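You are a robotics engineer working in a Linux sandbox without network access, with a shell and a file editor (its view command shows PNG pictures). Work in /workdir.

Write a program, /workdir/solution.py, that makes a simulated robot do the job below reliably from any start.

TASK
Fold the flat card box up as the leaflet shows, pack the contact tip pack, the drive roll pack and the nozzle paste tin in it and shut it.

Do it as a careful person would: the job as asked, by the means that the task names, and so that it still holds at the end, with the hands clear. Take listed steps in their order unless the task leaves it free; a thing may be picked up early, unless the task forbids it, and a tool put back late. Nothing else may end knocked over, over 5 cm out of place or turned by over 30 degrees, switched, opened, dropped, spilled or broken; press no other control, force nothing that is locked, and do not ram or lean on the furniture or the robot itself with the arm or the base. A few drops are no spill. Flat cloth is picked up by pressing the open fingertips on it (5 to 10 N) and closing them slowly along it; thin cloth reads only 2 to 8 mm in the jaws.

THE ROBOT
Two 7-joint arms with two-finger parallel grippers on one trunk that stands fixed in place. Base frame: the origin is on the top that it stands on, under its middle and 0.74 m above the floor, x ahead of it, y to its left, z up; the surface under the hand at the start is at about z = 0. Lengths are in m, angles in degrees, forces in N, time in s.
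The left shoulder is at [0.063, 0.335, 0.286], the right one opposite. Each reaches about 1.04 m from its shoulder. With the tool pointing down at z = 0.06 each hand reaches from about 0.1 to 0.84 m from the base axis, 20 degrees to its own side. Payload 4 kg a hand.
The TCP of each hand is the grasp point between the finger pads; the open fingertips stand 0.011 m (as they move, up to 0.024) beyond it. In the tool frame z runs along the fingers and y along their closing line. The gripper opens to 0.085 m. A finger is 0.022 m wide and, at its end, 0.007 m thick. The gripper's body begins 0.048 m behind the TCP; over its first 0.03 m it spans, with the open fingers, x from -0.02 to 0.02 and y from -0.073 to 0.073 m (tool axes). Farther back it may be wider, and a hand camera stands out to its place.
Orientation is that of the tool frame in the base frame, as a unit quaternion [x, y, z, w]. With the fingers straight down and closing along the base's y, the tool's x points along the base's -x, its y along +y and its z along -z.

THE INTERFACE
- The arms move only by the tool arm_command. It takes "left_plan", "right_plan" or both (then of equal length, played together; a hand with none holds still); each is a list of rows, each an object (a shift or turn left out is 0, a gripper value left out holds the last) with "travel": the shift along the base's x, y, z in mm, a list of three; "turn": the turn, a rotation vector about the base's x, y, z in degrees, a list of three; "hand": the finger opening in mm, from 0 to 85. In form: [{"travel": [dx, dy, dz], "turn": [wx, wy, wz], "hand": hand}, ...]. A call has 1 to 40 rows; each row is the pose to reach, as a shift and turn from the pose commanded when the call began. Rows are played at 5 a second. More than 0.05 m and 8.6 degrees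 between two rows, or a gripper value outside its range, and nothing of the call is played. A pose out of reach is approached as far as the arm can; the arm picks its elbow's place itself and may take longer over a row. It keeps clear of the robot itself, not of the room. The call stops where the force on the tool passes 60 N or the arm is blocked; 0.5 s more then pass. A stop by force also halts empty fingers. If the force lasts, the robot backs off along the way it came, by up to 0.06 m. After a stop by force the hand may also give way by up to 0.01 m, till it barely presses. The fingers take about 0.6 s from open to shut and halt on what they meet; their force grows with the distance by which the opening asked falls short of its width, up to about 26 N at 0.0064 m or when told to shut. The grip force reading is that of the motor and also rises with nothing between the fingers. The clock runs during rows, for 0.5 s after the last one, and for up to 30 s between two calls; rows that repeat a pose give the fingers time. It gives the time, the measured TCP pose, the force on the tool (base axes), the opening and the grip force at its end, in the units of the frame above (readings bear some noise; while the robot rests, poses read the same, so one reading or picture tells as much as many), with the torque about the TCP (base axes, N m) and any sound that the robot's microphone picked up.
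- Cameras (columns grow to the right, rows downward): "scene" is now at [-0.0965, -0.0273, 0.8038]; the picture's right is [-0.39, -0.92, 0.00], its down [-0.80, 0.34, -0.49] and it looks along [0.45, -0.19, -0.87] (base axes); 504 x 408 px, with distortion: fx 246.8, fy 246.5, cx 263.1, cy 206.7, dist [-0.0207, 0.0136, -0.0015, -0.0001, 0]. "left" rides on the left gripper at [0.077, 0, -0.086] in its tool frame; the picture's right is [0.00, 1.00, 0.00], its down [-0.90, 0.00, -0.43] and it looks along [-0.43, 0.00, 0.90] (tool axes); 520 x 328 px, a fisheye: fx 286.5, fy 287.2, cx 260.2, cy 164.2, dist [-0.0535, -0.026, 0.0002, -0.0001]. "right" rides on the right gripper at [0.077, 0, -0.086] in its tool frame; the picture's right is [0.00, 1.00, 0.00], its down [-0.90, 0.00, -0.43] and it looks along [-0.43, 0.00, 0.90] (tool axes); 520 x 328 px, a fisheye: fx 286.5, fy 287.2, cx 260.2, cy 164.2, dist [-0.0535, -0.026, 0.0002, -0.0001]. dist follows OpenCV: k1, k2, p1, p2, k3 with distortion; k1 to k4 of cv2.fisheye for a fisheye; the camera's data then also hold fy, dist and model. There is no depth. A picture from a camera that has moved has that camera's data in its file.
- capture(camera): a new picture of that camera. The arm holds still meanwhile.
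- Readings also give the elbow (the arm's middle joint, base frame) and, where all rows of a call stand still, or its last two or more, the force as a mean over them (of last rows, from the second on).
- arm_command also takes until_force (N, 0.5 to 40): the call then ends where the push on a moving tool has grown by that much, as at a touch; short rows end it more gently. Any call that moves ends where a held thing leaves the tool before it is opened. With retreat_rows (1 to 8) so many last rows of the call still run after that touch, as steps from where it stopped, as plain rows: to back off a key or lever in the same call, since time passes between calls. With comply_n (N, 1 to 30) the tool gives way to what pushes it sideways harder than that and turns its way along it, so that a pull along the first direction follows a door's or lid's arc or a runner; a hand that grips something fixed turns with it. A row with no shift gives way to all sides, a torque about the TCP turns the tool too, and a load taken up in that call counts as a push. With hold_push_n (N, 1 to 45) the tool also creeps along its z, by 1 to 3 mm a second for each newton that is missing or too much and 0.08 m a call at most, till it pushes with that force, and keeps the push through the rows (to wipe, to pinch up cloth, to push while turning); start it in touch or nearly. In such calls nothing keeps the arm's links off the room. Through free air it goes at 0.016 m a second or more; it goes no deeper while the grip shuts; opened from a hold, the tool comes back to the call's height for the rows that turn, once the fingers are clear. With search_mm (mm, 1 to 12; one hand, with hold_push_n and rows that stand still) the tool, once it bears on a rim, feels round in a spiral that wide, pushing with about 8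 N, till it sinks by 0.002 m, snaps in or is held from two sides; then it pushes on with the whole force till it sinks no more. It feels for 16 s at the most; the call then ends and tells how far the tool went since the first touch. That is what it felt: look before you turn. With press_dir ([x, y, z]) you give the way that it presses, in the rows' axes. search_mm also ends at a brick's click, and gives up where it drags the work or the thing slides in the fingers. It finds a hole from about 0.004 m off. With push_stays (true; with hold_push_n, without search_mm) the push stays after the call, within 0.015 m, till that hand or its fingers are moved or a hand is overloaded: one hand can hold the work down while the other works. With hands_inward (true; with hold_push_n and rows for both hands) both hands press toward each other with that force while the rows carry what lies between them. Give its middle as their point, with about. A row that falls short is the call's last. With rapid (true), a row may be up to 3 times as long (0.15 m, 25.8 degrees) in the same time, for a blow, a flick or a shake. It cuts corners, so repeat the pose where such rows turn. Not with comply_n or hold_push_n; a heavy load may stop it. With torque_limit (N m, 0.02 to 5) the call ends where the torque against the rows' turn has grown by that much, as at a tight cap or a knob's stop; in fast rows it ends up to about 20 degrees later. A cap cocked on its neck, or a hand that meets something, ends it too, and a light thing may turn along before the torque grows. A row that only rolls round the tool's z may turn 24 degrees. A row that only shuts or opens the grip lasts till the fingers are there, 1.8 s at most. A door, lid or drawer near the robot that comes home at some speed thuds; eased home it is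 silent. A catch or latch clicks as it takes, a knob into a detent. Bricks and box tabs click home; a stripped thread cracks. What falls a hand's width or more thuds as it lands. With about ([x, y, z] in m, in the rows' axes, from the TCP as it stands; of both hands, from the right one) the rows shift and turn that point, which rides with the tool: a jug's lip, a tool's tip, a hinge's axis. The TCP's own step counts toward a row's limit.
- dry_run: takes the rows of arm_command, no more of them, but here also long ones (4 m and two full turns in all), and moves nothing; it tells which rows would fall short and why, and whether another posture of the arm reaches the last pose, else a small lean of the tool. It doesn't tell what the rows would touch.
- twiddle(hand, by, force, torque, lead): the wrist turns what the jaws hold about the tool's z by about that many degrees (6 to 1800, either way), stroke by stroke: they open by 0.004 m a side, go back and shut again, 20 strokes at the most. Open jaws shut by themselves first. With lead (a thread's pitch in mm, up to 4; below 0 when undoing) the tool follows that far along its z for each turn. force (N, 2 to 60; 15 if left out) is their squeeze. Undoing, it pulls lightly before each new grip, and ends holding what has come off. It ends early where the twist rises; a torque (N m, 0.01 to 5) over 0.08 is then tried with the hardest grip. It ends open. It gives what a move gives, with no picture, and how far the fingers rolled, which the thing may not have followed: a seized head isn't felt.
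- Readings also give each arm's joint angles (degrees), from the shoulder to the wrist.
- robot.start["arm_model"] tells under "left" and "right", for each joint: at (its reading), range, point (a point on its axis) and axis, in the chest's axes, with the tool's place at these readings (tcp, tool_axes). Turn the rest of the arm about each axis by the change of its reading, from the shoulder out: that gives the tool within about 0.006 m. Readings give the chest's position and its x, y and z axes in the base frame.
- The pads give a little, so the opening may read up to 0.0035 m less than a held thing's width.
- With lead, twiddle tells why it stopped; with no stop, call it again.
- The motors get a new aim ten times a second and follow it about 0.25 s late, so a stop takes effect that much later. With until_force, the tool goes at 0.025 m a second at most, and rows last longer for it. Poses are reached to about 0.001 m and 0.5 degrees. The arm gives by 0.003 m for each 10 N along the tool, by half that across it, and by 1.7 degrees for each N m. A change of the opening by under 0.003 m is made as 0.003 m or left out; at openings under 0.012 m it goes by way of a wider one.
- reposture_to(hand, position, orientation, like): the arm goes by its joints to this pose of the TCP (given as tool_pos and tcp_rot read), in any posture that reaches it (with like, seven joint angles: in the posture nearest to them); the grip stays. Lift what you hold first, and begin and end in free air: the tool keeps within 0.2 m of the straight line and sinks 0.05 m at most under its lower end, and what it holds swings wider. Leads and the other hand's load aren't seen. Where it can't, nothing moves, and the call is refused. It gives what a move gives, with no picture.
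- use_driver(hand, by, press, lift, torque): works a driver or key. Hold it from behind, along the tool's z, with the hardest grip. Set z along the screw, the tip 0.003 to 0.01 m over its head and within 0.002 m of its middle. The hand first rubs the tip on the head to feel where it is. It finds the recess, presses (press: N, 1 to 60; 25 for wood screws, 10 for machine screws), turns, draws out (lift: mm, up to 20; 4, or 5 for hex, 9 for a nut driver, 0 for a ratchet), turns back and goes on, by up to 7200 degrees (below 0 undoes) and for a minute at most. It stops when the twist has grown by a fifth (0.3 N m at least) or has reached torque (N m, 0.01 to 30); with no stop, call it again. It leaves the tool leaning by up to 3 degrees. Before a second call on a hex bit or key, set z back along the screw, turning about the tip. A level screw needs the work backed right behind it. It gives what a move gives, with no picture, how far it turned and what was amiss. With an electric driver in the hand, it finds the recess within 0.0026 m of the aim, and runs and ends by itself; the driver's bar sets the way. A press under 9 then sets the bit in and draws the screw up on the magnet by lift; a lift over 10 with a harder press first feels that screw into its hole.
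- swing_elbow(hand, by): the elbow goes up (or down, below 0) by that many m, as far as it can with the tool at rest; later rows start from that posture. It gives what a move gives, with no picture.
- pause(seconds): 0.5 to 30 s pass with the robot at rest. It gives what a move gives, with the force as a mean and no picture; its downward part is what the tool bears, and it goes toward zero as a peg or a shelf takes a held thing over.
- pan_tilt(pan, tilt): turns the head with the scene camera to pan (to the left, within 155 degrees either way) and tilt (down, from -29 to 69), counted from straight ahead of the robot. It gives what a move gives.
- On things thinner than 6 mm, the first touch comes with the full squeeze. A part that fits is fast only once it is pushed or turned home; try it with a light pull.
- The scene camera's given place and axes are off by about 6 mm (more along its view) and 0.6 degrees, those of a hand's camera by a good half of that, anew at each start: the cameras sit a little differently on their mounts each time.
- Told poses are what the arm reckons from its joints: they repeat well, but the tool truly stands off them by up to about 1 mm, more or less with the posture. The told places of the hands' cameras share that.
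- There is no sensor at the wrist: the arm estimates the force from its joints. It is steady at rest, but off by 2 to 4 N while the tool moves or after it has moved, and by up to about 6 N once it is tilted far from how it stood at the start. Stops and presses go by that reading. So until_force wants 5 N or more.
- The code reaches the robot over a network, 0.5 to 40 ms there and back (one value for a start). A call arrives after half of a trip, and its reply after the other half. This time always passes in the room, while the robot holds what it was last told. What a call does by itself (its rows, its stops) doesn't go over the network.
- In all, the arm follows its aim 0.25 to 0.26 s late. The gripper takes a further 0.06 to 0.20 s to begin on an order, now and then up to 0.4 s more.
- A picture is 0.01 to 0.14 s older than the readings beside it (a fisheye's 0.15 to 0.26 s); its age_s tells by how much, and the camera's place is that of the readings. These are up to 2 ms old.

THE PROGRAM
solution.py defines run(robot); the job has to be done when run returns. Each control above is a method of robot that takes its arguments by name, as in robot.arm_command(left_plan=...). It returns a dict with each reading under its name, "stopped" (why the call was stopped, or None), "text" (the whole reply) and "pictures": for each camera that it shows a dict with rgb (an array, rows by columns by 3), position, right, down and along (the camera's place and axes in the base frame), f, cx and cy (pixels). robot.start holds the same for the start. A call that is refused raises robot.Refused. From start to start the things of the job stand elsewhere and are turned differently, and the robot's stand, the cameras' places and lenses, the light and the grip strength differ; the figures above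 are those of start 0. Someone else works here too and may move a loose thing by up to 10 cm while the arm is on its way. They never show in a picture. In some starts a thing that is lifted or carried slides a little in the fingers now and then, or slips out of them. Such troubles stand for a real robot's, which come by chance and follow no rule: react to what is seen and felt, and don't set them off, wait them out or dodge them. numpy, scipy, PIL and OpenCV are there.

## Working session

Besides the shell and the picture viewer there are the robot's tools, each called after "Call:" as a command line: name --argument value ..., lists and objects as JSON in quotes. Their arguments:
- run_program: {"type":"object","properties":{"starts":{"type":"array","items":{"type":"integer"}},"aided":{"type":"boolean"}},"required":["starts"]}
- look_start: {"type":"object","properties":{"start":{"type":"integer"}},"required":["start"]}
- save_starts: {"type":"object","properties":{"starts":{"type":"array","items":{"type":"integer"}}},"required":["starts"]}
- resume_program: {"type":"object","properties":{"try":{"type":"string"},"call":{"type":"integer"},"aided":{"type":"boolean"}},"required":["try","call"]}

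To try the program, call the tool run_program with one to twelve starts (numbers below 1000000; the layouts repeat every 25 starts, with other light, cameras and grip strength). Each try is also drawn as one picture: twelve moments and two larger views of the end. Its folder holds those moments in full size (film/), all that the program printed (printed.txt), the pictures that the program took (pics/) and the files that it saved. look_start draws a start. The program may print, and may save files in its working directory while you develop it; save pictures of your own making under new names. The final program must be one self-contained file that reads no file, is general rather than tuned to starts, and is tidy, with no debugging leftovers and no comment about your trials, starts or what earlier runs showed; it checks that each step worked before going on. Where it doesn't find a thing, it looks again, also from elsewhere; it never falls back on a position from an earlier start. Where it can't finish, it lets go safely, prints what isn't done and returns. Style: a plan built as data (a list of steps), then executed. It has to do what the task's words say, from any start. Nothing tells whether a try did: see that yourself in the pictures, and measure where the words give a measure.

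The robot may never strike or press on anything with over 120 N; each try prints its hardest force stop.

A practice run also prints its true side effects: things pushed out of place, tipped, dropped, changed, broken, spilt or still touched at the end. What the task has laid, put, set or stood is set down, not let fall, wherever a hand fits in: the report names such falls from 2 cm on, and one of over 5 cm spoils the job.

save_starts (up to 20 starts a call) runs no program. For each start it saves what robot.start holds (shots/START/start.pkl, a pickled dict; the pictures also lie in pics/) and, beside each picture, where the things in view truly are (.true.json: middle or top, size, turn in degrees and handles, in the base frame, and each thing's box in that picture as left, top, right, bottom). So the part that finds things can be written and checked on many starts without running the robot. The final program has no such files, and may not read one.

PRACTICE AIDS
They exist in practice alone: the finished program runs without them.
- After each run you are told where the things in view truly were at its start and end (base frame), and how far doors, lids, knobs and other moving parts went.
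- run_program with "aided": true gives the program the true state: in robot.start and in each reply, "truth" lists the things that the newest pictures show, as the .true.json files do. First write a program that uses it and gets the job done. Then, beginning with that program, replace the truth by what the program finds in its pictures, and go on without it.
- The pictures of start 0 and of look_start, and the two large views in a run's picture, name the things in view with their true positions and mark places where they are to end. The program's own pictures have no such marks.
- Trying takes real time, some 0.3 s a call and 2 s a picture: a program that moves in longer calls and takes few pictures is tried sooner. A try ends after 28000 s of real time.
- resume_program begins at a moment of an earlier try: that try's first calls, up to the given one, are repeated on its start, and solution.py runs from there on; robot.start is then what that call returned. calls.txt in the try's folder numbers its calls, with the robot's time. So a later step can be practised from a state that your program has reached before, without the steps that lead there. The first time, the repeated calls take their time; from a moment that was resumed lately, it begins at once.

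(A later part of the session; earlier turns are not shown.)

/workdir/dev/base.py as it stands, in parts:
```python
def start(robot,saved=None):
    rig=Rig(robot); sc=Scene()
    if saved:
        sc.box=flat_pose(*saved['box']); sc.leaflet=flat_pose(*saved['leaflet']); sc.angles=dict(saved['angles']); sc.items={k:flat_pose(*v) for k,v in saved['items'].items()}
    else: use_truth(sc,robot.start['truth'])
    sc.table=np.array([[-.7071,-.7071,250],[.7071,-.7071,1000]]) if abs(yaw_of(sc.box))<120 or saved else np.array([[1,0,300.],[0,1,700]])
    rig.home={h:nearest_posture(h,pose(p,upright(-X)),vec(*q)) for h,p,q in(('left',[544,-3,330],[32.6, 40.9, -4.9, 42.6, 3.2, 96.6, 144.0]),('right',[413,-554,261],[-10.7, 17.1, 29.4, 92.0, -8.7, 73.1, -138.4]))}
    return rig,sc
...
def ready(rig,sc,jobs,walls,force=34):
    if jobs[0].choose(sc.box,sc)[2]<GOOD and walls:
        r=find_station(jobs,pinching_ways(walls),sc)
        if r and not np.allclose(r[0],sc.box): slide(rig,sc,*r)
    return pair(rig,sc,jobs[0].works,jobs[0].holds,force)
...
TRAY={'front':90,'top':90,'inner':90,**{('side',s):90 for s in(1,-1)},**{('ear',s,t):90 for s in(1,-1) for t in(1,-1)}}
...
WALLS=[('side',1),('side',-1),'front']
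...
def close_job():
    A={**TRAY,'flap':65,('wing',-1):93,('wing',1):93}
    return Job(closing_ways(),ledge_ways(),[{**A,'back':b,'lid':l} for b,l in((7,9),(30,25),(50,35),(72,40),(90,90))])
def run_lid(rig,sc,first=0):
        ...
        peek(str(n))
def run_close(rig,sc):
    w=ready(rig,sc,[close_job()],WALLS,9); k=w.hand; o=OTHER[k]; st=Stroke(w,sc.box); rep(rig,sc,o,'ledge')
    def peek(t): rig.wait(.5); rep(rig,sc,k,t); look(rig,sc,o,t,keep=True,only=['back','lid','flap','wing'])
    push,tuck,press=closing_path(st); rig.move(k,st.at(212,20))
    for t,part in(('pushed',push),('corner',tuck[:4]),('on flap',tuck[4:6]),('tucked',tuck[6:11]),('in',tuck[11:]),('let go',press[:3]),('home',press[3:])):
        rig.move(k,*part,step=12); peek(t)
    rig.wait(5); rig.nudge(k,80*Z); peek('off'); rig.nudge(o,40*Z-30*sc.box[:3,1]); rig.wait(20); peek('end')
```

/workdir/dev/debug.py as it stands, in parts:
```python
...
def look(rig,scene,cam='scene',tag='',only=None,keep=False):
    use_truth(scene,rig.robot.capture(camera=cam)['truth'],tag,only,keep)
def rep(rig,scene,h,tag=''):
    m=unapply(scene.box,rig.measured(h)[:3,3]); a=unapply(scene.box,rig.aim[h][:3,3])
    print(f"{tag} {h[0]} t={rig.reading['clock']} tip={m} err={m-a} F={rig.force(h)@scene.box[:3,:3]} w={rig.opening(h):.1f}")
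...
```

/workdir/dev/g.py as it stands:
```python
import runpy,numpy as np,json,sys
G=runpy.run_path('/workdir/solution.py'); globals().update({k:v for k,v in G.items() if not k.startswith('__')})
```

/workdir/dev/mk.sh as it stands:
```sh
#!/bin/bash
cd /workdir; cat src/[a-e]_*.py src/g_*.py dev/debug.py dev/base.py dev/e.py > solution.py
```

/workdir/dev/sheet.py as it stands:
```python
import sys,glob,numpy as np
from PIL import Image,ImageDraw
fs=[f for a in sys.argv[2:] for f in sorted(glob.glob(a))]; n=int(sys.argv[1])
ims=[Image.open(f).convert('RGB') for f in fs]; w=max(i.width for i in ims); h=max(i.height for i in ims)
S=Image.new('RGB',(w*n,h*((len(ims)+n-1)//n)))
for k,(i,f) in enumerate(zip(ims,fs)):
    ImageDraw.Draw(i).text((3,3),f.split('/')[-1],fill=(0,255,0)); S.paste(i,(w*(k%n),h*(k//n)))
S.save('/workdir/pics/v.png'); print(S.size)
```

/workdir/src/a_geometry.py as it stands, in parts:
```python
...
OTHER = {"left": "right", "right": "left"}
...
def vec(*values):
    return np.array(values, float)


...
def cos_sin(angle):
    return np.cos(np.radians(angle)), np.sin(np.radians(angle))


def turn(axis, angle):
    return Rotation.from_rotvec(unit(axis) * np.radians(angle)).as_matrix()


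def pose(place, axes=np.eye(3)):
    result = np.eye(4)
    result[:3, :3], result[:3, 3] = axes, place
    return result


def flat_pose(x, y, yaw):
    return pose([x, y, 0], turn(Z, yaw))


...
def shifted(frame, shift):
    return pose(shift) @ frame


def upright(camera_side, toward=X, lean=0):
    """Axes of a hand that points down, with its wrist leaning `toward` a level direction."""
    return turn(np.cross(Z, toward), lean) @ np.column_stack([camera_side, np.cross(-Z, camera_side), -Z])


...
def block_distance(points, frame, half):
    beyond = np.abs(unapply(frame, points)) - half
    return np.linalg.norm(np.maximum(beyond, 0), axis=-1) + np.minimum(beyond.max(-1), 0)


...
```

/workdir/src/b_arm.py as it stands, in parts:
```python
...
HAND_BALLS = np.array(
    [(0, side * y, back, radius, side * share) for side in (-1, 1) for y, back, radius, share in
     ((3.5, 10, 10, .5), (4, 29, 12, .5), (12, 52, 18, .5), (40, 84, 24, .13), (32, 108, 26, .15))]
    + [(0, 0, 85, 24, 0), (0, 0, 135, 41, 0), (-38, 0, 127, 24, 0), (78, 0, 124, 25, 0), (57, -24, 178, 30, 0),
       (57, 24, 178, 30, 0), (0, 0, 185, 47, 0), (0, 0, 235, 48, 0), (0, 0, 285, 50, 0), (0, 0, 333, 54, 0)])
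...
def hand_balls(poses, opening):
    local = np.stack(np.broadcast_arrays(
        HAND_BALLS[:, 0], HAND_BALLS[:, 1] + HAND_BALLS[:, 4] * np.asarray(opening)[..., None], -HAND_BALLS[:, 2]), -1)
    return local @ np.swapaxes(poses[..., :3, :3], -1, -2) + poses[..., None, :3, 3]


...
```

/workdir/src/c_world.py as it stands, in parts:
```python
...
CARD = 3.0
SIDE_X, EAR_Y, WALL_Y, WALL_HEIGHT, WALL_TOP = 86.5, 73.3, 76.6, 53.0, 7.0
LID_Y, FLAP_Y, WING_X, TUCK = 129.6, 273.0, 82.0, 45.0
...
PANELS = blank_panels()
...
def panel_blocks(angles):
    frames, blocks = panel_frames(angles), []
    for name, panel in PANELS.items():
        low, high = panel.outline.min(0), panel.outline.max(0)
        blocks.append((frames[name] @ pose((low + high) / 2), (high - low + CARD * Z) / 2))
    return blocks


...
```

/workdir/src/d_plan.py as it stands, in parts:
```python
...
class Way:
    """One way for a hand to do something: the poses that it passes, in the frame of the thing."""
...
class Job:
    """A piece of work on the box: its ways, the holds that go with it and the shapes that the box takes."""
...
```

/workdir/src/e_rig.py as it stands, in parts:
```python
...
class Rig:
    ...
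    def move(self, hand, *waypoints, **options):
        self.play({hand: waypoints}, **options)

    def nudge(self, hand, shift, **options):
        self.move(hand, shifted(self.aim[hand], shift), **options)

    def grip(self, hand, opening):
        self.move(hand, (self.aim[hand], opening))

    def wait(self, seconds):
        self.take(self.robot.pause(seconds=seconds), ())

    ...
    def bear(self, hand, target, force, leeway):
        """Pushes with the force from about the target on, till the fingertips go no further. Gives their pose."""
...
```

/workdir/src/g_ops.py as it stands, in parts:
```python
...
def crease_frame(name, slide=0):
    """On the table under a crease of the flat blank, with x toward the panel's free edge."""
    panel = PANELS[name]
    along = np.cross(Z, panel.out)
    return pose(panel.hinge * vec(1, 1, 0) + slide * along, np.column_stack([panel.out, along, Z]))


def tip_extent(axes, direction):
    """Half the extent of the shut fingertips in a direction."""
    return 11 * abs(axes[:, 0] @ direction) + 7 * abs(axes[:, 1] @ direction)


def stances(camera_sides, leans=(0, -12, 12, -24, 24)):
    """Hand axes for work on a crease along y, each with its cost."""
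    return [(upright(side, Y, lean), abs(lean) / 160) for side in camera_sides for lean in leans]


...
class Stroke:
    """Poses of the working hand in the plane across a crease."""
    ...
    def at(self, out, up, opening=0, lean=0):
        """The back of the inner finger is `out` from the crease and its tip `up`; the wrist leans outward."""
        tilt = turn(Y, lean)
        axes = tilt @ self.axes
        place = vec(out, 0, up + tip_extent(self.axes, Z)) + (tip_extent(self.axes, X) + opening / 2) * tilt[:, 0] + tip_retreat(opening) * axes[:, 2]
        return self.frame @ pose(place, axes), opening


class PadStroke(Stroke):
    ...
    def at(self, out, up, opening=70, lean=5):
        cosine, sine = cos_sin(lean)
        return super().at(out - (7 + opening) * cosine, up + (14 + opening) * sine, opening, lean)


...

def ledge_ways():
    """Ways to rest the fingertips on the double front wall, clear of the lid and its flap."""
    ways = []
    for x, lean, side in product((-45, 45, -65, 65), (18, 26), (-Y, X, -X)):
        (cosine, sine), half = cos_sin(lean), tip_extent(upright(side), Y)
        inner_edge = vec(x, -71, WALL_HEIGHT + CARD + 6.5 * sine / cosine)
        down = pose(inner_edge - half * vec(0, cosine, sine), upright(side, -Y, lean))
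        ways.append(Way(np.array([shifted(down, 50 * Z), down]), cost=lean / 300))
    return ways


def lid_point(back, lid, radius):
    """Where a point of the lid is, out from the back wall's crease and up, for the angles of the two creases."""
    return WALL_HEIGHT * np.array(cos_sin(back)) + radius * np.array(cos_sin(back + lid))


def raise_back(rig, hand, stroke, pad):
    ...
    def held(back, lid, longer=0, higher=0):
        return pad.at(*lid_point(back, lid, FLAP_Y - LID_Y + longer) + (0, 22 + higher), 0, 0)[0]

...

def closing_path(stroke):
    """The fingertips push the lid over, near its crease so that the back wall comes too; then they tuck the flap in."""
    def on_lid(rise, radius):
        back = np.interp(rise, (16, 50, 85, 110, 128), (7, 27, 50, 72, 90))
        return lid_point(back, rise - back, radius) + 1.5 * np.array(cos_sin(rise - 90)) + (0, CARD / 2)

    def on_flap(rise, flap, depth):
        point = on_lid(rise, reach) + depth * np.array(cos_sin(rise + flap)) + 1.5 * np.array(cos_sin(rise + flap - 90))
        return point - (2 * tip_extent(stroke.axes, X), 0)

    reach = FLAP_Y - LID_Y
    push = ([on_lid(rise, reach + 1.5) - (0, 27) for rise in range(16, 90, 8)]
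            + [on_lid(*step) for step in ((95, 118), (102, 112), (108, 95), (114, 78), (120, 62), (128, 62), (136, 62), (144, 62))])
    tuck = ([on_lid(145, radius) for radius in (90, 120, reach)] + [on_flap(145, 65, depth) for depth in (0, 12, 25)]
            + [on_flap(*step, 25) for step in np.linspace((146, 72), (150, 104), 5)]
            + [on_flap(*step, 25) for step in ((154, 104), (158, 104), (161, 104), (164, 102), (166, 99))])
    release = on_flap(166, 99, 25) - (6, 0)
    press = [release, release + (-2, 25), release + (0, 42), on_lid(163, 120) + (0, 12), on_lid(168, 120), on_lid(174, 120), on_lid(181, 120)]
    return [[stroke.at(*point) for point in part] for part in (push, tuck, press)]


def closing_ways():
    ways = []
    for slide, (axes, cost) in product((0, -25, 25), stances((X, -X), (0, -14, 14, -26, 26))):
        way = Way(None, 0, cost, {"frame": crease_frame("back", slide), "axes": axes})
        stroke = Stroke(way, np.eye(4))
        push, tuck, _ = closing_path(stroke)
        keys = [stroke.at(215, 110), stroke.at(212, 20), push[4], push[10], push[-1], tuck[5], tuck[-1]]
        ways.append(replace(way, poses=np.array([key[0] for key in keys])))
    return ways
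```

```bash
cd /workdir && python3 - <<'E'
p='src/g_ops.py'; s=open(p).read()
a=s.index('def ledge_ways('); b=s.index('def lid_point(')
s=s[:a]+'''def ledge_ways():
    """Ways to rest the fingertips on the double front wall, clear of the lid and its flap."""
    ways = []
    for x, lean, aside, side in product((-45, 45, -65, 65), (20, 28), (0, 20), (-Y, X, -X)):
        (cosine, sine), half = cos_sin(lean), tip_extent(upright(side), Y)
        axes = turn(Y, np.sign(x) * aside) @ upright(side, -Y, lean)
        inner_edge = vec(x, -71, WALL_HEIGHT + CARD + 6.5 * sine / cosine + tip_extent(upright(side), X) * cos_sin(aside)[1])
        down = pose(inner_edge - half * vec(0, cosine, sine), axes)
        ways.append(Way(np.array([shifted(down, 50 * Z), down]), cost=(lean + aside) / 300))
    states = [{"back": 90, "lid": lid, "flap": flap} for lid, flap in [(lid, 60) for lid in range(15, 59, 4)] + [(60, 80)]]
    balls = hand_balls(np.array([way.poses[1] for way in ways]), 0)
    room = np.min([block_distance(balls, *panel_blocks(angles)[list(PANELS).index("flap")]) for angles in states], 0)
    return [way for way, gaps in zip(ways, room - HAND_BALLS[:, 3]) if gaps.min() > 3]


'''+s[b:]
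open(p,'w').write(s)
p='dev/base.py'; s=open(p).read()
s=s.replace("rep(rig,sc,o,'ledge')\n","rep(rig,sc,o,'ledge'); rig.grip(k,0)\n")
open(p,'w').write(s)
E
cat > dev/e.py <<'E'
def run(robot):
    rig,sc=start(robot,S); sc.box=flat_pose(427,-353,78); sc.angles={**TRAY,'flap':65,('wing',-1):93,('wing',1):93,'back':7,'lid':9}
    run_close(rig,sc)
E
dev/mk.sh; python3 - <<'E'
exec(open('dev/g.py').read())
for w in ledge_ways(): print(w.poses[1][:3,3],w.poses[1][:3,2],w.poses[1][:3,0])
E
time python3 dev/mock.py 12 | head -3; sed -n 245,252p runs/058_start12/calls.txt
```

```text
[-45.  -81.3  54.6] [ 0.   0.3 -0.9] [ 0.  -0.9 -0.3]
[-45.  -80.7  54.3] [ 0.   0.5 -0.9] [ 0.  -0.9 -0.5]
[-45.  -80.7  56.7] [ 0.3  0.5 -0.8] [ 0.2 -0.9 -0.4]
[ 45.  -81.3  54.6] [ 0.   0.3 -0.9] [ 0.  -0.9 -0.3]
[ 45.  -80.7  54.3] [ 0.   0.5 -0.9] [ 0.  -0.9 -0.5]
[ 45.  -80.7  56.7] [-0.3  0.5 -0.8] [-0.2 -0.9 -0.4]
[-65.  -81.3  54.6] [ 0.   0.3 -0.9] [ 0.  -0.9 -0.3]
[-65.  -80.7  54.3] [ 0.   0.5 -0.9] [ 0.  -0.9 -0.5]
[-65.  -80.7  56.7] [ 0.3  0.5 -0.8] [ 0.2 -0.9 -0.4]
[ 65.  -81.3  54.6] [ 0.   0.3 -0.9] [ 0.  -0.9 -0.3]
[ 65.  -80.7  54.3] [ 0.   0.5 -0.9] [ 0.  -0.9 -0.5]
[ 65.  -80.7  56.7] [-0.3  0.5 -0.8] [-0.2 -0.9 -0.4]
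slide right 0.92 [-59.3  38.5   0. ] 40
  look slid 
pair 0.8 right [-25.  299.6  21.7] [ 0.2  0.  -1. ] hold [ 65.  -80.7  56.7] [-0.3  0.5 -0.8]
245 477.0 s arm_command
246 482.5 s pause
247 484.5 s arm_command
248 485.5 s pause
249 485.5 s capture
250 489.9 s arm_command
251 493.4 s reposture_to
252 497.2 s reposture_to
real	0m3.839s
user	0m3.635s
sys	0m0.399s
```

Call:
resume_program --try "runs/058_start12" --call 249 --aided true

```text
start 12: the program crashed; ended at 549 s after 38 calls; force stops 1, the hardest at 73 N; side effects: spares box front is still touched; spares box roll is still touched; spares box lid is still touched; spares box flap is still touched; picture: runs/059_start12/film.png
truly, at the start (base frame, m): flat card box middle [0.281, -0.35, 0.002], turned 39.0 degrees; contact tip pack middle [0.43, -0.714, 0.009], turned -146.0 degrees; flat card box inside top [0.28, -0.348, 0.003], turned 39.0 degrees; drive roll pack middle [0.392, -0.583, 0.009], turned -179.0 degrees; nozzle paste tin middle [0.612, -0.626, 0.01], turned -98.0 degrees; leaflet middle [0.491, -0.063, 0.133], turned -47.0 degrees; flat card box inner wall middle [0.383, -0.476, 0.002], turned to -0.0 degrees (shut 90.0, open 0.0); flat card box wall top middle [0.365, -0.453, 0.002], turned to -0.0 degrees (shut 90.0, open 0.0); flat card box front wall middle [0.346, -0.43, 0.002], turned to -0.0 degrees (shut 90.0, open 0.0); flat card box right front ear middle [0.434, -0.358, 0.002], turned to -0.0 degrees (shut 90.0, open 0.0); flat card box left front ear middle [0.258, -0.5, 0.002], turned to -0.0 degrees (shut 90.0, open 0.0); flat card box right side middle [0.369, -0.278, 0.002], turned to -0.0 degrees (shut 90.0, open 0.0); flat card box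 left side middle [0.193, -0.421, 0.002], turned to -0.0 degrees (shut 90.0, open 0.0); flat card box right back ear middle [0.305, -0.199, 0.002], turned to 0.0 degrees (shut 90.0, open 0.0)
truly, at the end (base frame, m): flat card box middle [0.376, -0.402, 0.002], turned 116.0 degrees; contact tip pack middle [0.43, -0.714, 0.009], turned -146.0 degrees; drive roll pack middle [0.392, -0.583, 0.009], turned -179.0 degrees; nozzle paste tin middle [0.612, -0.626, 0.01], turned -98.0 degrees; flat card box lid flap middle [0.435, -0.373, 0.077], turned to 82.2 degrees (shut 90.0, open 0.0); flat card box lid middle [0.365, -0.408, 0.076], turned to 76.7 degrees (shut 90.0, open 0.0); flat card box wall top middle [0.442, -0.37, 0.054], turned to 95.0 degrees (shut 90.0, open 0.0); flat card box left lid wing middle [0.41, -0.477, 0.057], turned to 90.4 degrees (shut 90.0, open 0.0); flat card box front wall middle [0.445, -0.368, 0.028], turned to 89.5 degrees (shut 90.0, open 0.0); flat card box inner wall middle [0.438, -0.371, 0.028], turned to 84.2 degrees (shut 90.0, open 0.0); flat card box right lid wing middle [0.337, -0.33, 0.057], turned to 89.5 degrees (shut 90.0, open 0.0); flat card box right side middle [0.338, -0.325, 0.028], turned to 90.1 degrees (shut 90.0, open 0.0); flat card box left side middle [0.414, -0.48, 0.028], turned to 90.2 degrees (shut 90.0, open 0.0); flat card box back wall middle [0.306, -0.437, 0.028], turned to 86.0 degrees (shut 90.0, open 0.0); leaflet middle [0.491, -0.063, 0.133], turned -47.0 degrees
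truly, parts that move: flat card box inner wall turns from 90 (shut) to 0 (open) degrees: -0 at the start, -0 to 99.5 on the way, 84.2 at the end; flat card box wall top turns from 90 (shut) to 0 (open) degrees: -0 at the start, -0 to 95 on the way, 95 at the end; flat card box front wall turns from 90 (shut) to 0 (open) degrees: -0 at the start, -0 to 89.7 on the way, 89.5 at the end; flat card box right front ear turns from 90 (shut) to 0 (open) degrees: -0 at the start, -0 to -0 on the way, -0 at the end; flat card box left front ear turns from 90 (shut) to 0 (open) degrees: -0 at the start, -0 to -0 on the way, -0 at the end; flat card box right side turns from 90 (shut) to 0 (open) degrees: -0 at the start, -0 to 90.2 on the way, 90.1 at the end; flat card box left side turns from 90 (shut) to 0 (open) degrees: -0 at the start, -0 to 90.2 on the way, 90.2 at the end; flat card box right back ear turns from 90 (shut) to 0 (open) degrees: 0 at the start, 0 to 93.5 on the way, 89.4 at the end
-0.5 -3.1] 0 tilt 0 Rbear=93 Rside=90 Rwing=90 back=7 front=90 inner=98 lid=12 top=81
pair 0.8 right [-25.  299.6  21.7] [ 0.2  0.  -1. ] hold [ 65.  -80.7  56.7] [-0.3  0.5 -0.8]
ledge l t=518.9 tip=[ 66.3 -81.   54. ] err=[-1.2 -0.5  8. ] F=[ 1.6 -1.2  8.1] w=0.0
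pushed r t=532.1 tip=[-25.1  38.8  94.4] err=[-0.1  0.5  0.5] F=[-0.7  0.2  2.1] w=0.0
  look pushed Lwing=91 Rwing=90 back=90 flap=65 lid=51
corner r t=535.9 tip=[-24.6 -51.9 141.3] err=[ 0.4 -0.1  0.3] F=[ 0.4 -0.7  1.2] w=0.0
  look corner Lwing=91 MOVED [-4.6 -6.6] 4 tilt 0 Rwing=90 flap=65 lid=53
on flap r t=538.1 tip=[-25.1 -73.  129.3] err=[-0.1  0.4  0.8] F=[-0.2 -0.4  1.3] w=0.0
  look on flap Lwing=91 MOVED [-4.6 -6.6] 4 tilt 0 Rwing=90 flap=65 lid=56
tucked r t=540.8 tip=[-24.8 -66.5 106.2] err=[ 0.2 -0.3  0.6] F=[ 0.3 -4.8  2.6] w=0.0
  look tucked Lwing=91 Rwing=90 flap=83 lid=70
in r t=543.4 tip=[-24.8 -76.7  67.8] err=[0.2 0.2 0.2] F=[ 1.  -1.5  1. ] w=0.0
  look in Lwing=90 MOVED [1.9 3.5] -2 tilt 0 Rwing=90 back=86 flap=85 lid=76
let go r t=546.2 tip=[-24.8 -82.9 109.5] err=[ 0.2 -0.  -0.1] F=[-0.4 -0.9 -0.2] w=0.0
  look let go Lwing=90 MOVED [1.9 3.5] -2 tilt 0 Rwing=90 back=86 flap=84 lid=76
   ! stops so far: 1, the hardest at 73 N
   ! stopped in row 11 (right hand): the force on the tool passed its limit at 73 N (the readings are from after the stop); the commanded pose is now the measured one
Traceback (most recent call last):
  File "solution.py", line 1055, in run
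    run_close(rig,sc)
    ~~~~~~~~~^^^^^^^^
  File "solution.py", line 1051, in run_close
    rig.move(k,*part,step=12); peek(t)
    ~~~~~~~~^^^^^^^^^^^^^^^^^
  File "solution.py", line 609, in move
    self.play({hand: waypoints}, **options)
    ~~~~~~~~~^^^^^^^^^^^^^^^^^^^^^^^^^^^^^^
  File "solution.py", line 600, in play
    self.take(reply, plans, "until_force" in options or (let_go and not carrying))
    ~~~~~~~~~^^^^^^^^^^^^^^^^^^^^^^^^^^^^^^^^^^^^^^^^^^^^^^^^^^^^^^^^^^^^^^^^^^^^^
  File "solution.py", line 569, in take
    raise Trouble(f"the arm stopped: {reply['stopped'] or 'out of reach'}")
<run_path>.Trouble: the arm stopped: stopped in row 11 (right hand): the force on the tool passed its limit at 73 N (the readings are from after the stop); the commanded pose is now the measured one
```

```bash
cd /workdir
python3 - <<'E'
p='src/g_ops.py'; s=open(p).read()
a=s.index('def ledge_ways('); b=s.index('def lid_point(')
s=s[:a]+s[b:s.index('def closing_path(')]
s+='''def on_lid(rise, radius):
    """A point of the lid's outer face, out from the back wall's crease and up, as the lid is pushed over."""
    back = np.interp(rise, (16, 50, 85, 110, 128), (7, 27, 50, 72, 90))
    return lid_point(back, rise - back, radius) + CARD / 2 * np.array(cos_sin(rise - 90))


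PUSH_OVER = ([on_lid(rise, FLAP_Y - LID_Y + 1.5) - (0, 27) for rise in range(16, 90, 8)]
             + [on_lid(*step) for step in ((95, 118), (102, 112), (108, 95), (114, 78), (120, 62), (128, 56), (136, 52), (144, 52))])
ON_LEDGE, OFF_LEDGE = (-5.6, 54, 0, 24), [(6, 64, 0, 24), (22, 80, 0, 16), (24, 86, 0, 8)]
TUCK_IN = [(out, up, 0, 8) for out, up in ((10, 84), (2, 76), (-6, 68), (-13, 62), (-15, 61), (-15, 61))]


def pushing_ways():
    ways = []
    for axes, cost in stances((X, -X), (0, -14, 14, -26, 26)):
        way = Way(None, 0, cost, {"frame": crease_frame("back"), "axes": axes})
        keys = [(215, 110), (212, 20), PUSH_OVER[4], PUSH_OVER[10], PUSH_OVER[-1], on_lid(180, 52)]
        ways.append(replace(way, poses=np.array([Stroke(way, np.eye(4)).at(*key)[0] for key in keys])))
    return ways


def tucking_ways():
    """Ways to rest the fingertips on the double front wall, from where they can go on to tuck the flap in."""
    ways = []
    for axes, cost in stances((X,), (0, -12, 12, -22, 22)):
        way = Way(None, 0, cost, {"frame": crease_frame("front"), "axes": axes})
        keys = [(-5.6, 104, 0, 24), ON_LEDGE, OFF_LEDGE[-1], TUCK_IN[-1]]
        ways.append(replace(way, poses=np.array([Stroke(way, np.eye(4)).at(*key)[0] for key in keys])))
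    return ways
'''
open(p,'w').write(s)
p='dev/base.py'; s=open(p).read()
s=s.replace("Job(closing_ways(),ledge_ways(),","Job(pushing_ways(),tucking_ways(),")
s=s[:s.index('def run_close')]+'''def run_close(rig,sc):
    w=ready(rig,sc,[close_job()],WALLS,9); k=w.hand; o=OTHER[k]; st=Stroke(w,sc.box); tk=Stroke(held['way'],sc.box); rep(rig,sc,o,'ledge'); rig.grip(k,0)
    def peek(t): rig.wait(.5); rep(rig,sc,k,t); rep(rig,sc,o,t); look(rig,sc,o,t,keep=True,only=['back','lid','flap'])
    rig.move(k,st.at(212,20),*[st.at(*p) for p in PUSH_OVER],step=12); peek('pushed')
    rig.move(o,*[tk.at(*p) for p in OFF_LEDGE],step=10); rig.move(k,*[st.at(*on_lid(E,52)) for E in(148,153)]); peek('ready')
    rig.move(o,*[tk.at(*p) for p in TUCK_IN],step=6); peek('tucked')
    rig.move(k,*[st.at(*on_lid(E,52)) for E in range(156,170,3)]); peek('in')
    rig.move(o,tk.at(0,62,0,8),tk.at(30,75,0,12)); peek('let go')
    rig.move(k,*[st.at(*on_lid(E,52)) for E in range(171,181,3)]); rig.bear(k,st.at(*on_lid(180,52))[0],-7*Z,8); peek('home')
    rig.wait(5); rig.nudge(k,80*Z); peek('off'); rig.wait(20); peek('end')
'''
open(p,'w').write(s)
E
dev/mk.sh; python3 dev/mock.py 12 | head -30 | grep -v look
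```

```text
slide right 0.92 [24.5  5.2  0. ] 0
pair 0.67 left [ -0.  299.6  23.1] [-0.4  0.  -0.9] hold [  0.  -81.   49.5] [ 0.   0.4 -0.9]
ledge r t=21.3 tip=[ -0.2 -79.6  44.9] err=[-0. -0. -0.] F=[0. 0. 0.] w=0.0
pushed l t=33.7 tip=[-0.  46.4 87.8] err=[-0.  0.  0.] F=[0. 0. 0.] w=0.0
pushed r t=33.7 tip=[ -0.2 -79.6  44.9] err=[-0. -0. -0.] F=[0. 0. 0.] w=0.0
ready l t=36.8 tip=[-0.  41.9 81. ] err=[0. 0. 0.] F=[0. 0. 0.] w=0.0
ready r t=36.8 tip=[  -0.  -111.5   84.5] err=[-0. -0. -0.] F=[0. 0. 0.] w=0.0
tucked l t=40.0 tip=[-0.  41.9 81. ] err=[0. 0. 0.] F=[0. 0. 0.] w=0.0
tucked r t=40.0 tip=[ -0.  -72.5  59.5] err=[-0. -0. -0.] F=[0. 0. 0.] w=0.0
in l t=42.0 tip=[-0.  37.  68.3] err=[0. 0. 0.] F=[0. 0. 0.] w=0.0
in r t=42.0 tip=[ -0.  -72.5  59.5] err=[-0. -0. -0.] F=[0. 0. 0.] w=0.0
let go l t=43.6 tip=[-0.  37.  68.3] err=[0. 0. 0.] F=[0. 0. 0.] w=0.0
let go r t=43.6 tip=[   0.  -117.4   72.7] err=[ 0. -0. -0.] F=[0. 0. 0.] w=0.0
home l t=46.1 tip=[ 1.4 36.9 51.4] err=[ 0. -0.  0.] F=[0. 0. 0.] w=0.0
home r t=46.1 tip=[   0.  -117.4   72.7] err=[ 0. -0. -0.] F=[0. 0. 0.] w=0.0
off l t=52.7 tip=[  1.4  36.9 131.4] err=[ 0. -0.  0.] F=[0. 0. 0.] w=0.0
off r t=52.7 tip=[   0.  -117.4   72.7] err=[ 0. -0. -0.] F=[0. 0. 0.] w=0.0
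end l t=73.2 tip=[  1.4  36.9 131.4] err=[ 0. -0.  0.] F=[0. 0. 0.] w=0.0
end r t=73.2 tip=[   0.  -117.4   72.7] err=[ 0. -0. -0.] F=[0. 0. 0.] w=0.0
mock ok 44 calls 73 s; cpu 3
```

```bash
cd /workdir && sed -i 's/(-5.6, 54, 0, 24)/(-5.6, 58.5, 0, 24)/' src/g_ops.py && dev/mk.sh
```

```text
(no output)
```

Call:
resume_program --try "runs/058_start12" --call 249 --aided true

```text
start 12: the program ran to its end; ended at 585 s after 48 calls; force stops 0; side effects: none; picture: runs/060_start12/film.png
truly, at the start (base frame, m): flat card box middle [0.281, -0.35, 0.002], turned 39.0 degrees; contact tip pack middle [0.43, -0.714, 0.009], turned -146.0 degrees; flat card box inside top [0.28, -0.348, 0.003], turned 39.0 degrees; drive roll pack middle [0.392, -0.583, 0.009], turned -179.0 degrees; nozzle paste tin middle [0.612, -0.626, 0.01], turned -98.0 degrees; leaflet middle [0.491, -0.063, 0.133], turned -47.0 degrees; flat card box inner wall middle [0.383, -0.476, 0.002], turned to -0.0 degrees (shut 90.0, open 0.0); flat card box wall top middle [0.365, -0.453, 0.002], turned to -0.0 degrees (shut 90.0, open 0.0); flat card box front wall middle [0.346, -0.43, 0.002], turned to -0.0 degrees (shut 90.0, open 0.0); flat card box right front ear middle [0.434, -0.358, 0.002], turned to -0.0 degrees (shut 90.0, open 0.0); flat card box left front ear middle [0.258, -0.5, 0.002], turned to -0.0 degrees (shut 90.0, open 0.0); flat card box right side middle [0.369, -0.278, 0.002], turned to -0.0 degrees (shut 90.0, open 0.0); flat card box left side middle [0.193, -0.421, 0.002], turned to -0.0 degrees (shut 90.0, open 0.0); flat card box right back ear middle [0.305, -0.199, 0.002], turned to 0.0 degrees (shut 90.0, open 0.0)
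truly, at the end (base frame, m): contact tip pack middle [0.43, -0.714, 0.009], turned -146.0 degrees; drive roll pack middle [0.392, -0.583, 0.009], turned -179.0 degrees; nozzle paste tin middle [0.612, -0.626, 0.01], turned -98.0 degrees; flat card box wall top middle [0.504, -0.343, 0.055], turned to 81.1 degrees (shut 90.0, open 0.0); flat card box front wall middle [0.508, -0.344, 0.028], turned to 89.5 degrees (shut 90.0, open 0.0); flat card box inner wall middle [0.501, -0.342, 0.029], turned to 98.1 degrees (shut 90.0, open 0.0); flat card box lid flap middle [0.496, -0.341, 0.027], turned to 85.5 degrees (shut 90.0, open 0.0); flat card box lid middle [0.426, -0.326, 0.052], turned to 94.3 degrees (shut 90.0, open 0.0); flat card box back wall middle [0.357, -0.311, 0.028], turned to 87.7 degrees (shut 90.0, open 0.0); flat card box right back ear middle [0.373, -0.256, 0.028], turned to 89.5 degrees (shut 90.0, open 0.0); flat card box right lid wing middle [0.445, -0.246, 0.032], turned to 89.5 degrees (shut 90.0, open 0.0); flat card box left back ear middle [0.349, -0.368, 0.028], turned to 89.5 degrees (shut 90.0, open 0.0); flat card box right side middle [0.45, -0.243, 0.028], turned to 90.1 degrees (shut 90.0, open 0.0); flat card box left lid wing middle [0.411, -0.406, 0.032], turned to 91.2 degrees (shut 90.0, open 0.0); flat card box left side middle [0.415, -0.412, 0.028], turned to 90.2 degrees (shut 90.0, open 0.0); leaflet middle [0.491, -0.063, 0.133], turned -47.0 degrees
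truly, parts that move: flat card box inner wall turns from 90 (shut) to 0 (open) degrees: -0 at the start, -0 to 98.1 on the way, 98.1 at the end; flat card box wall top turns from 90 (shut) to 0 (open) degrees: -0 at the start, -0 to 81.1 on the way, 81.1 at the end; flat card box front wall turns from 90 (shut) to 0 (open) degrees: -0 at the start, -0 to 89.6 on the way, 89.5 at the end; flat card box right front ear turns from 90 (shut) to 0 (open) degrees: -0 at the start, -0 to -0 on the way, -0 at the end; flat card box left front ear turns from 90 (shut) to 0 (open) degrees: -0 at the start, -0 to -0 on the way, -0 at the end; flat card box right side turns from 90 (shut) to 0 (open) degrees: -0 at the start, -0 to 90.2 on the way, 90.1 at the end; flat card box left side turns from 90 (shut) to 0 (open) degrees: -0 at the start, -0 to 90.2 on the way, 90.2 at the end; flat card box right back ear turns from 90 (shut) to 0 (open) degrees: 0 at the start, 0 to 93.1 on the way, 89.5 at the end
slide right 0.92 [24.5  5.2  0. ] 0
  look slid Lbear=92 Lside=90 Lwing=91 MOVED [-0.1 -4.1] 0 tilt 0 Rbear=93 Rside=90 Rwing=90 back=8 flap=65 front=90 inner=98 lid=12 top=81
pair 0.67 left [ -0.  299.6  23.1] [-0.4  0.  -0.9] hold [  0. -81.  54.] [ 0.   0.4 -0.9]
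ledge r t=525.7 tip=[  0.4 -80.4  53.8] err=[ 0.7 -0.8  4.5] F=[ 3.7 -1.  10.6] w=0.0
pushed l t=538.9 tip=[-0.1 46.8 88.3] err=[-0.1  0.4  0.4] F=[ 1.3 -0.1  0.3] w=0.0
pushed r t=538.9 tip=[  0.3 -80.8  53.7] err=[ 0.5 -1.2  4.4] F=[ 2.3 -2.2  8.7] w=0.0
  look pushed back=90 flap=66 lid=52
ready l t=542.6 tip=[-0.1 41.8 81.7] err=[-0.1 -0.2  0.6] F=[ 0.9 -1.2  1.1] w=0.0
ready r t=542.6 tip=[  -0.1 -111.7   84.5] err=[-0.1 -0.2  0.1] F=[ 0.9 -0.9 -0.2] w=0.0
  look ready back=90 flap=66 lid=60
tucked l t=546.5 tip=[ 0.2 42.2 81.1] err=[0.2 0.2 0.1] F=[ 1.4 -0.6 -0.9] w=0.0
tucked r t=546.5 tip=[  0.  -72.8  59.2] err=[ 0.  -0.3 -0.2] F=[-0.  -2.4  1.1] w=0.0
  look tucked back=90 flap=102 lid=62
in l t=549.1 tip=[-1.1 36.5 72.8] err=[-1.1 -0.6  4.5] F=[1.3 0.5 4.1] w=0.0
in r t=549.1 tip=[  0.1 -73.1  58.9] err=[ 0.1 -0.6 -0.5] F=[-0.9 -2.5  0.1] w=0.0
  look in MOVED [-0.6 -2.2] 0 tilt 0 back=90 flap=109 lid=71
let go l t=551.3 tip=[-0.9 36.3 71.7] err=[-0.9 -0.7  3.4] F=[0.6 0.  3.1] w=0.0
let go r t=551.3 tip=[  -0.  -117.2   73.4] err=[-0.   0.1  0.7] F=[ 0.2 -0.3  1. ] w=0.0
  look let go MOVED [-0.6 -2.2] 0 tilt 0 back=90 flap=98 lid=73
home l t=555.4 tip=[ 0.1 36.1 55.1] err=[-1.3 -0.9  6.1] F=[0.4 1.2 6.4] w=0.0
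home r t=555.4 tip=[  -0.1 -117.3   73.4] err=[-0.1  0.1  0.7] F=[ 0.2 -0.3  1. ] w=0.0
  look home MOVED [ 0.4 -2. ] 0 tilt 0 back=88 flap=86 lid=94
off l t=563.2 tip=[  1.6  36.9 128.9] err=[ 0.1 -0.1 -0.1] F=[ 0.  -1.1 -0.7] w=0.0
off r t=563.2 tip=[  -0.1 -117.3   73.3] err=[-0.1  0.1  0.6] F=[ 0.2 -0.4  1.1] w=0.0
  look off MOVED [ 1.4 -1.7] 0 tilt 0 back=88 flap=86 lid=94
end l t=584.8 tip=[  1.6  36.9 128.9] err=[ 0.1 -0.1 -0.1] F=[ 0.  -1.1 -0.6] w=0.0
end r t=584.8 tip=[  -0.1 -117.3   73.3] err=[-0.1  0.1  0.6] F=[ 0.2 -0.3  0.9] w=0.0
  look end MOVED [ 1.4 -1.7] 0 tilt 0 back=88 flap=86 lid=94
```

```bash
cd /workdir
cp dev/base.py dev/base_old.py; python3 dev/sheet.py 4 $(for i in 0 1 2 3 4 9 13 7 8 16 10 20; do echo shots/$i/pics/000_scene.png; done)
```

```text
(2016, 1224)
```

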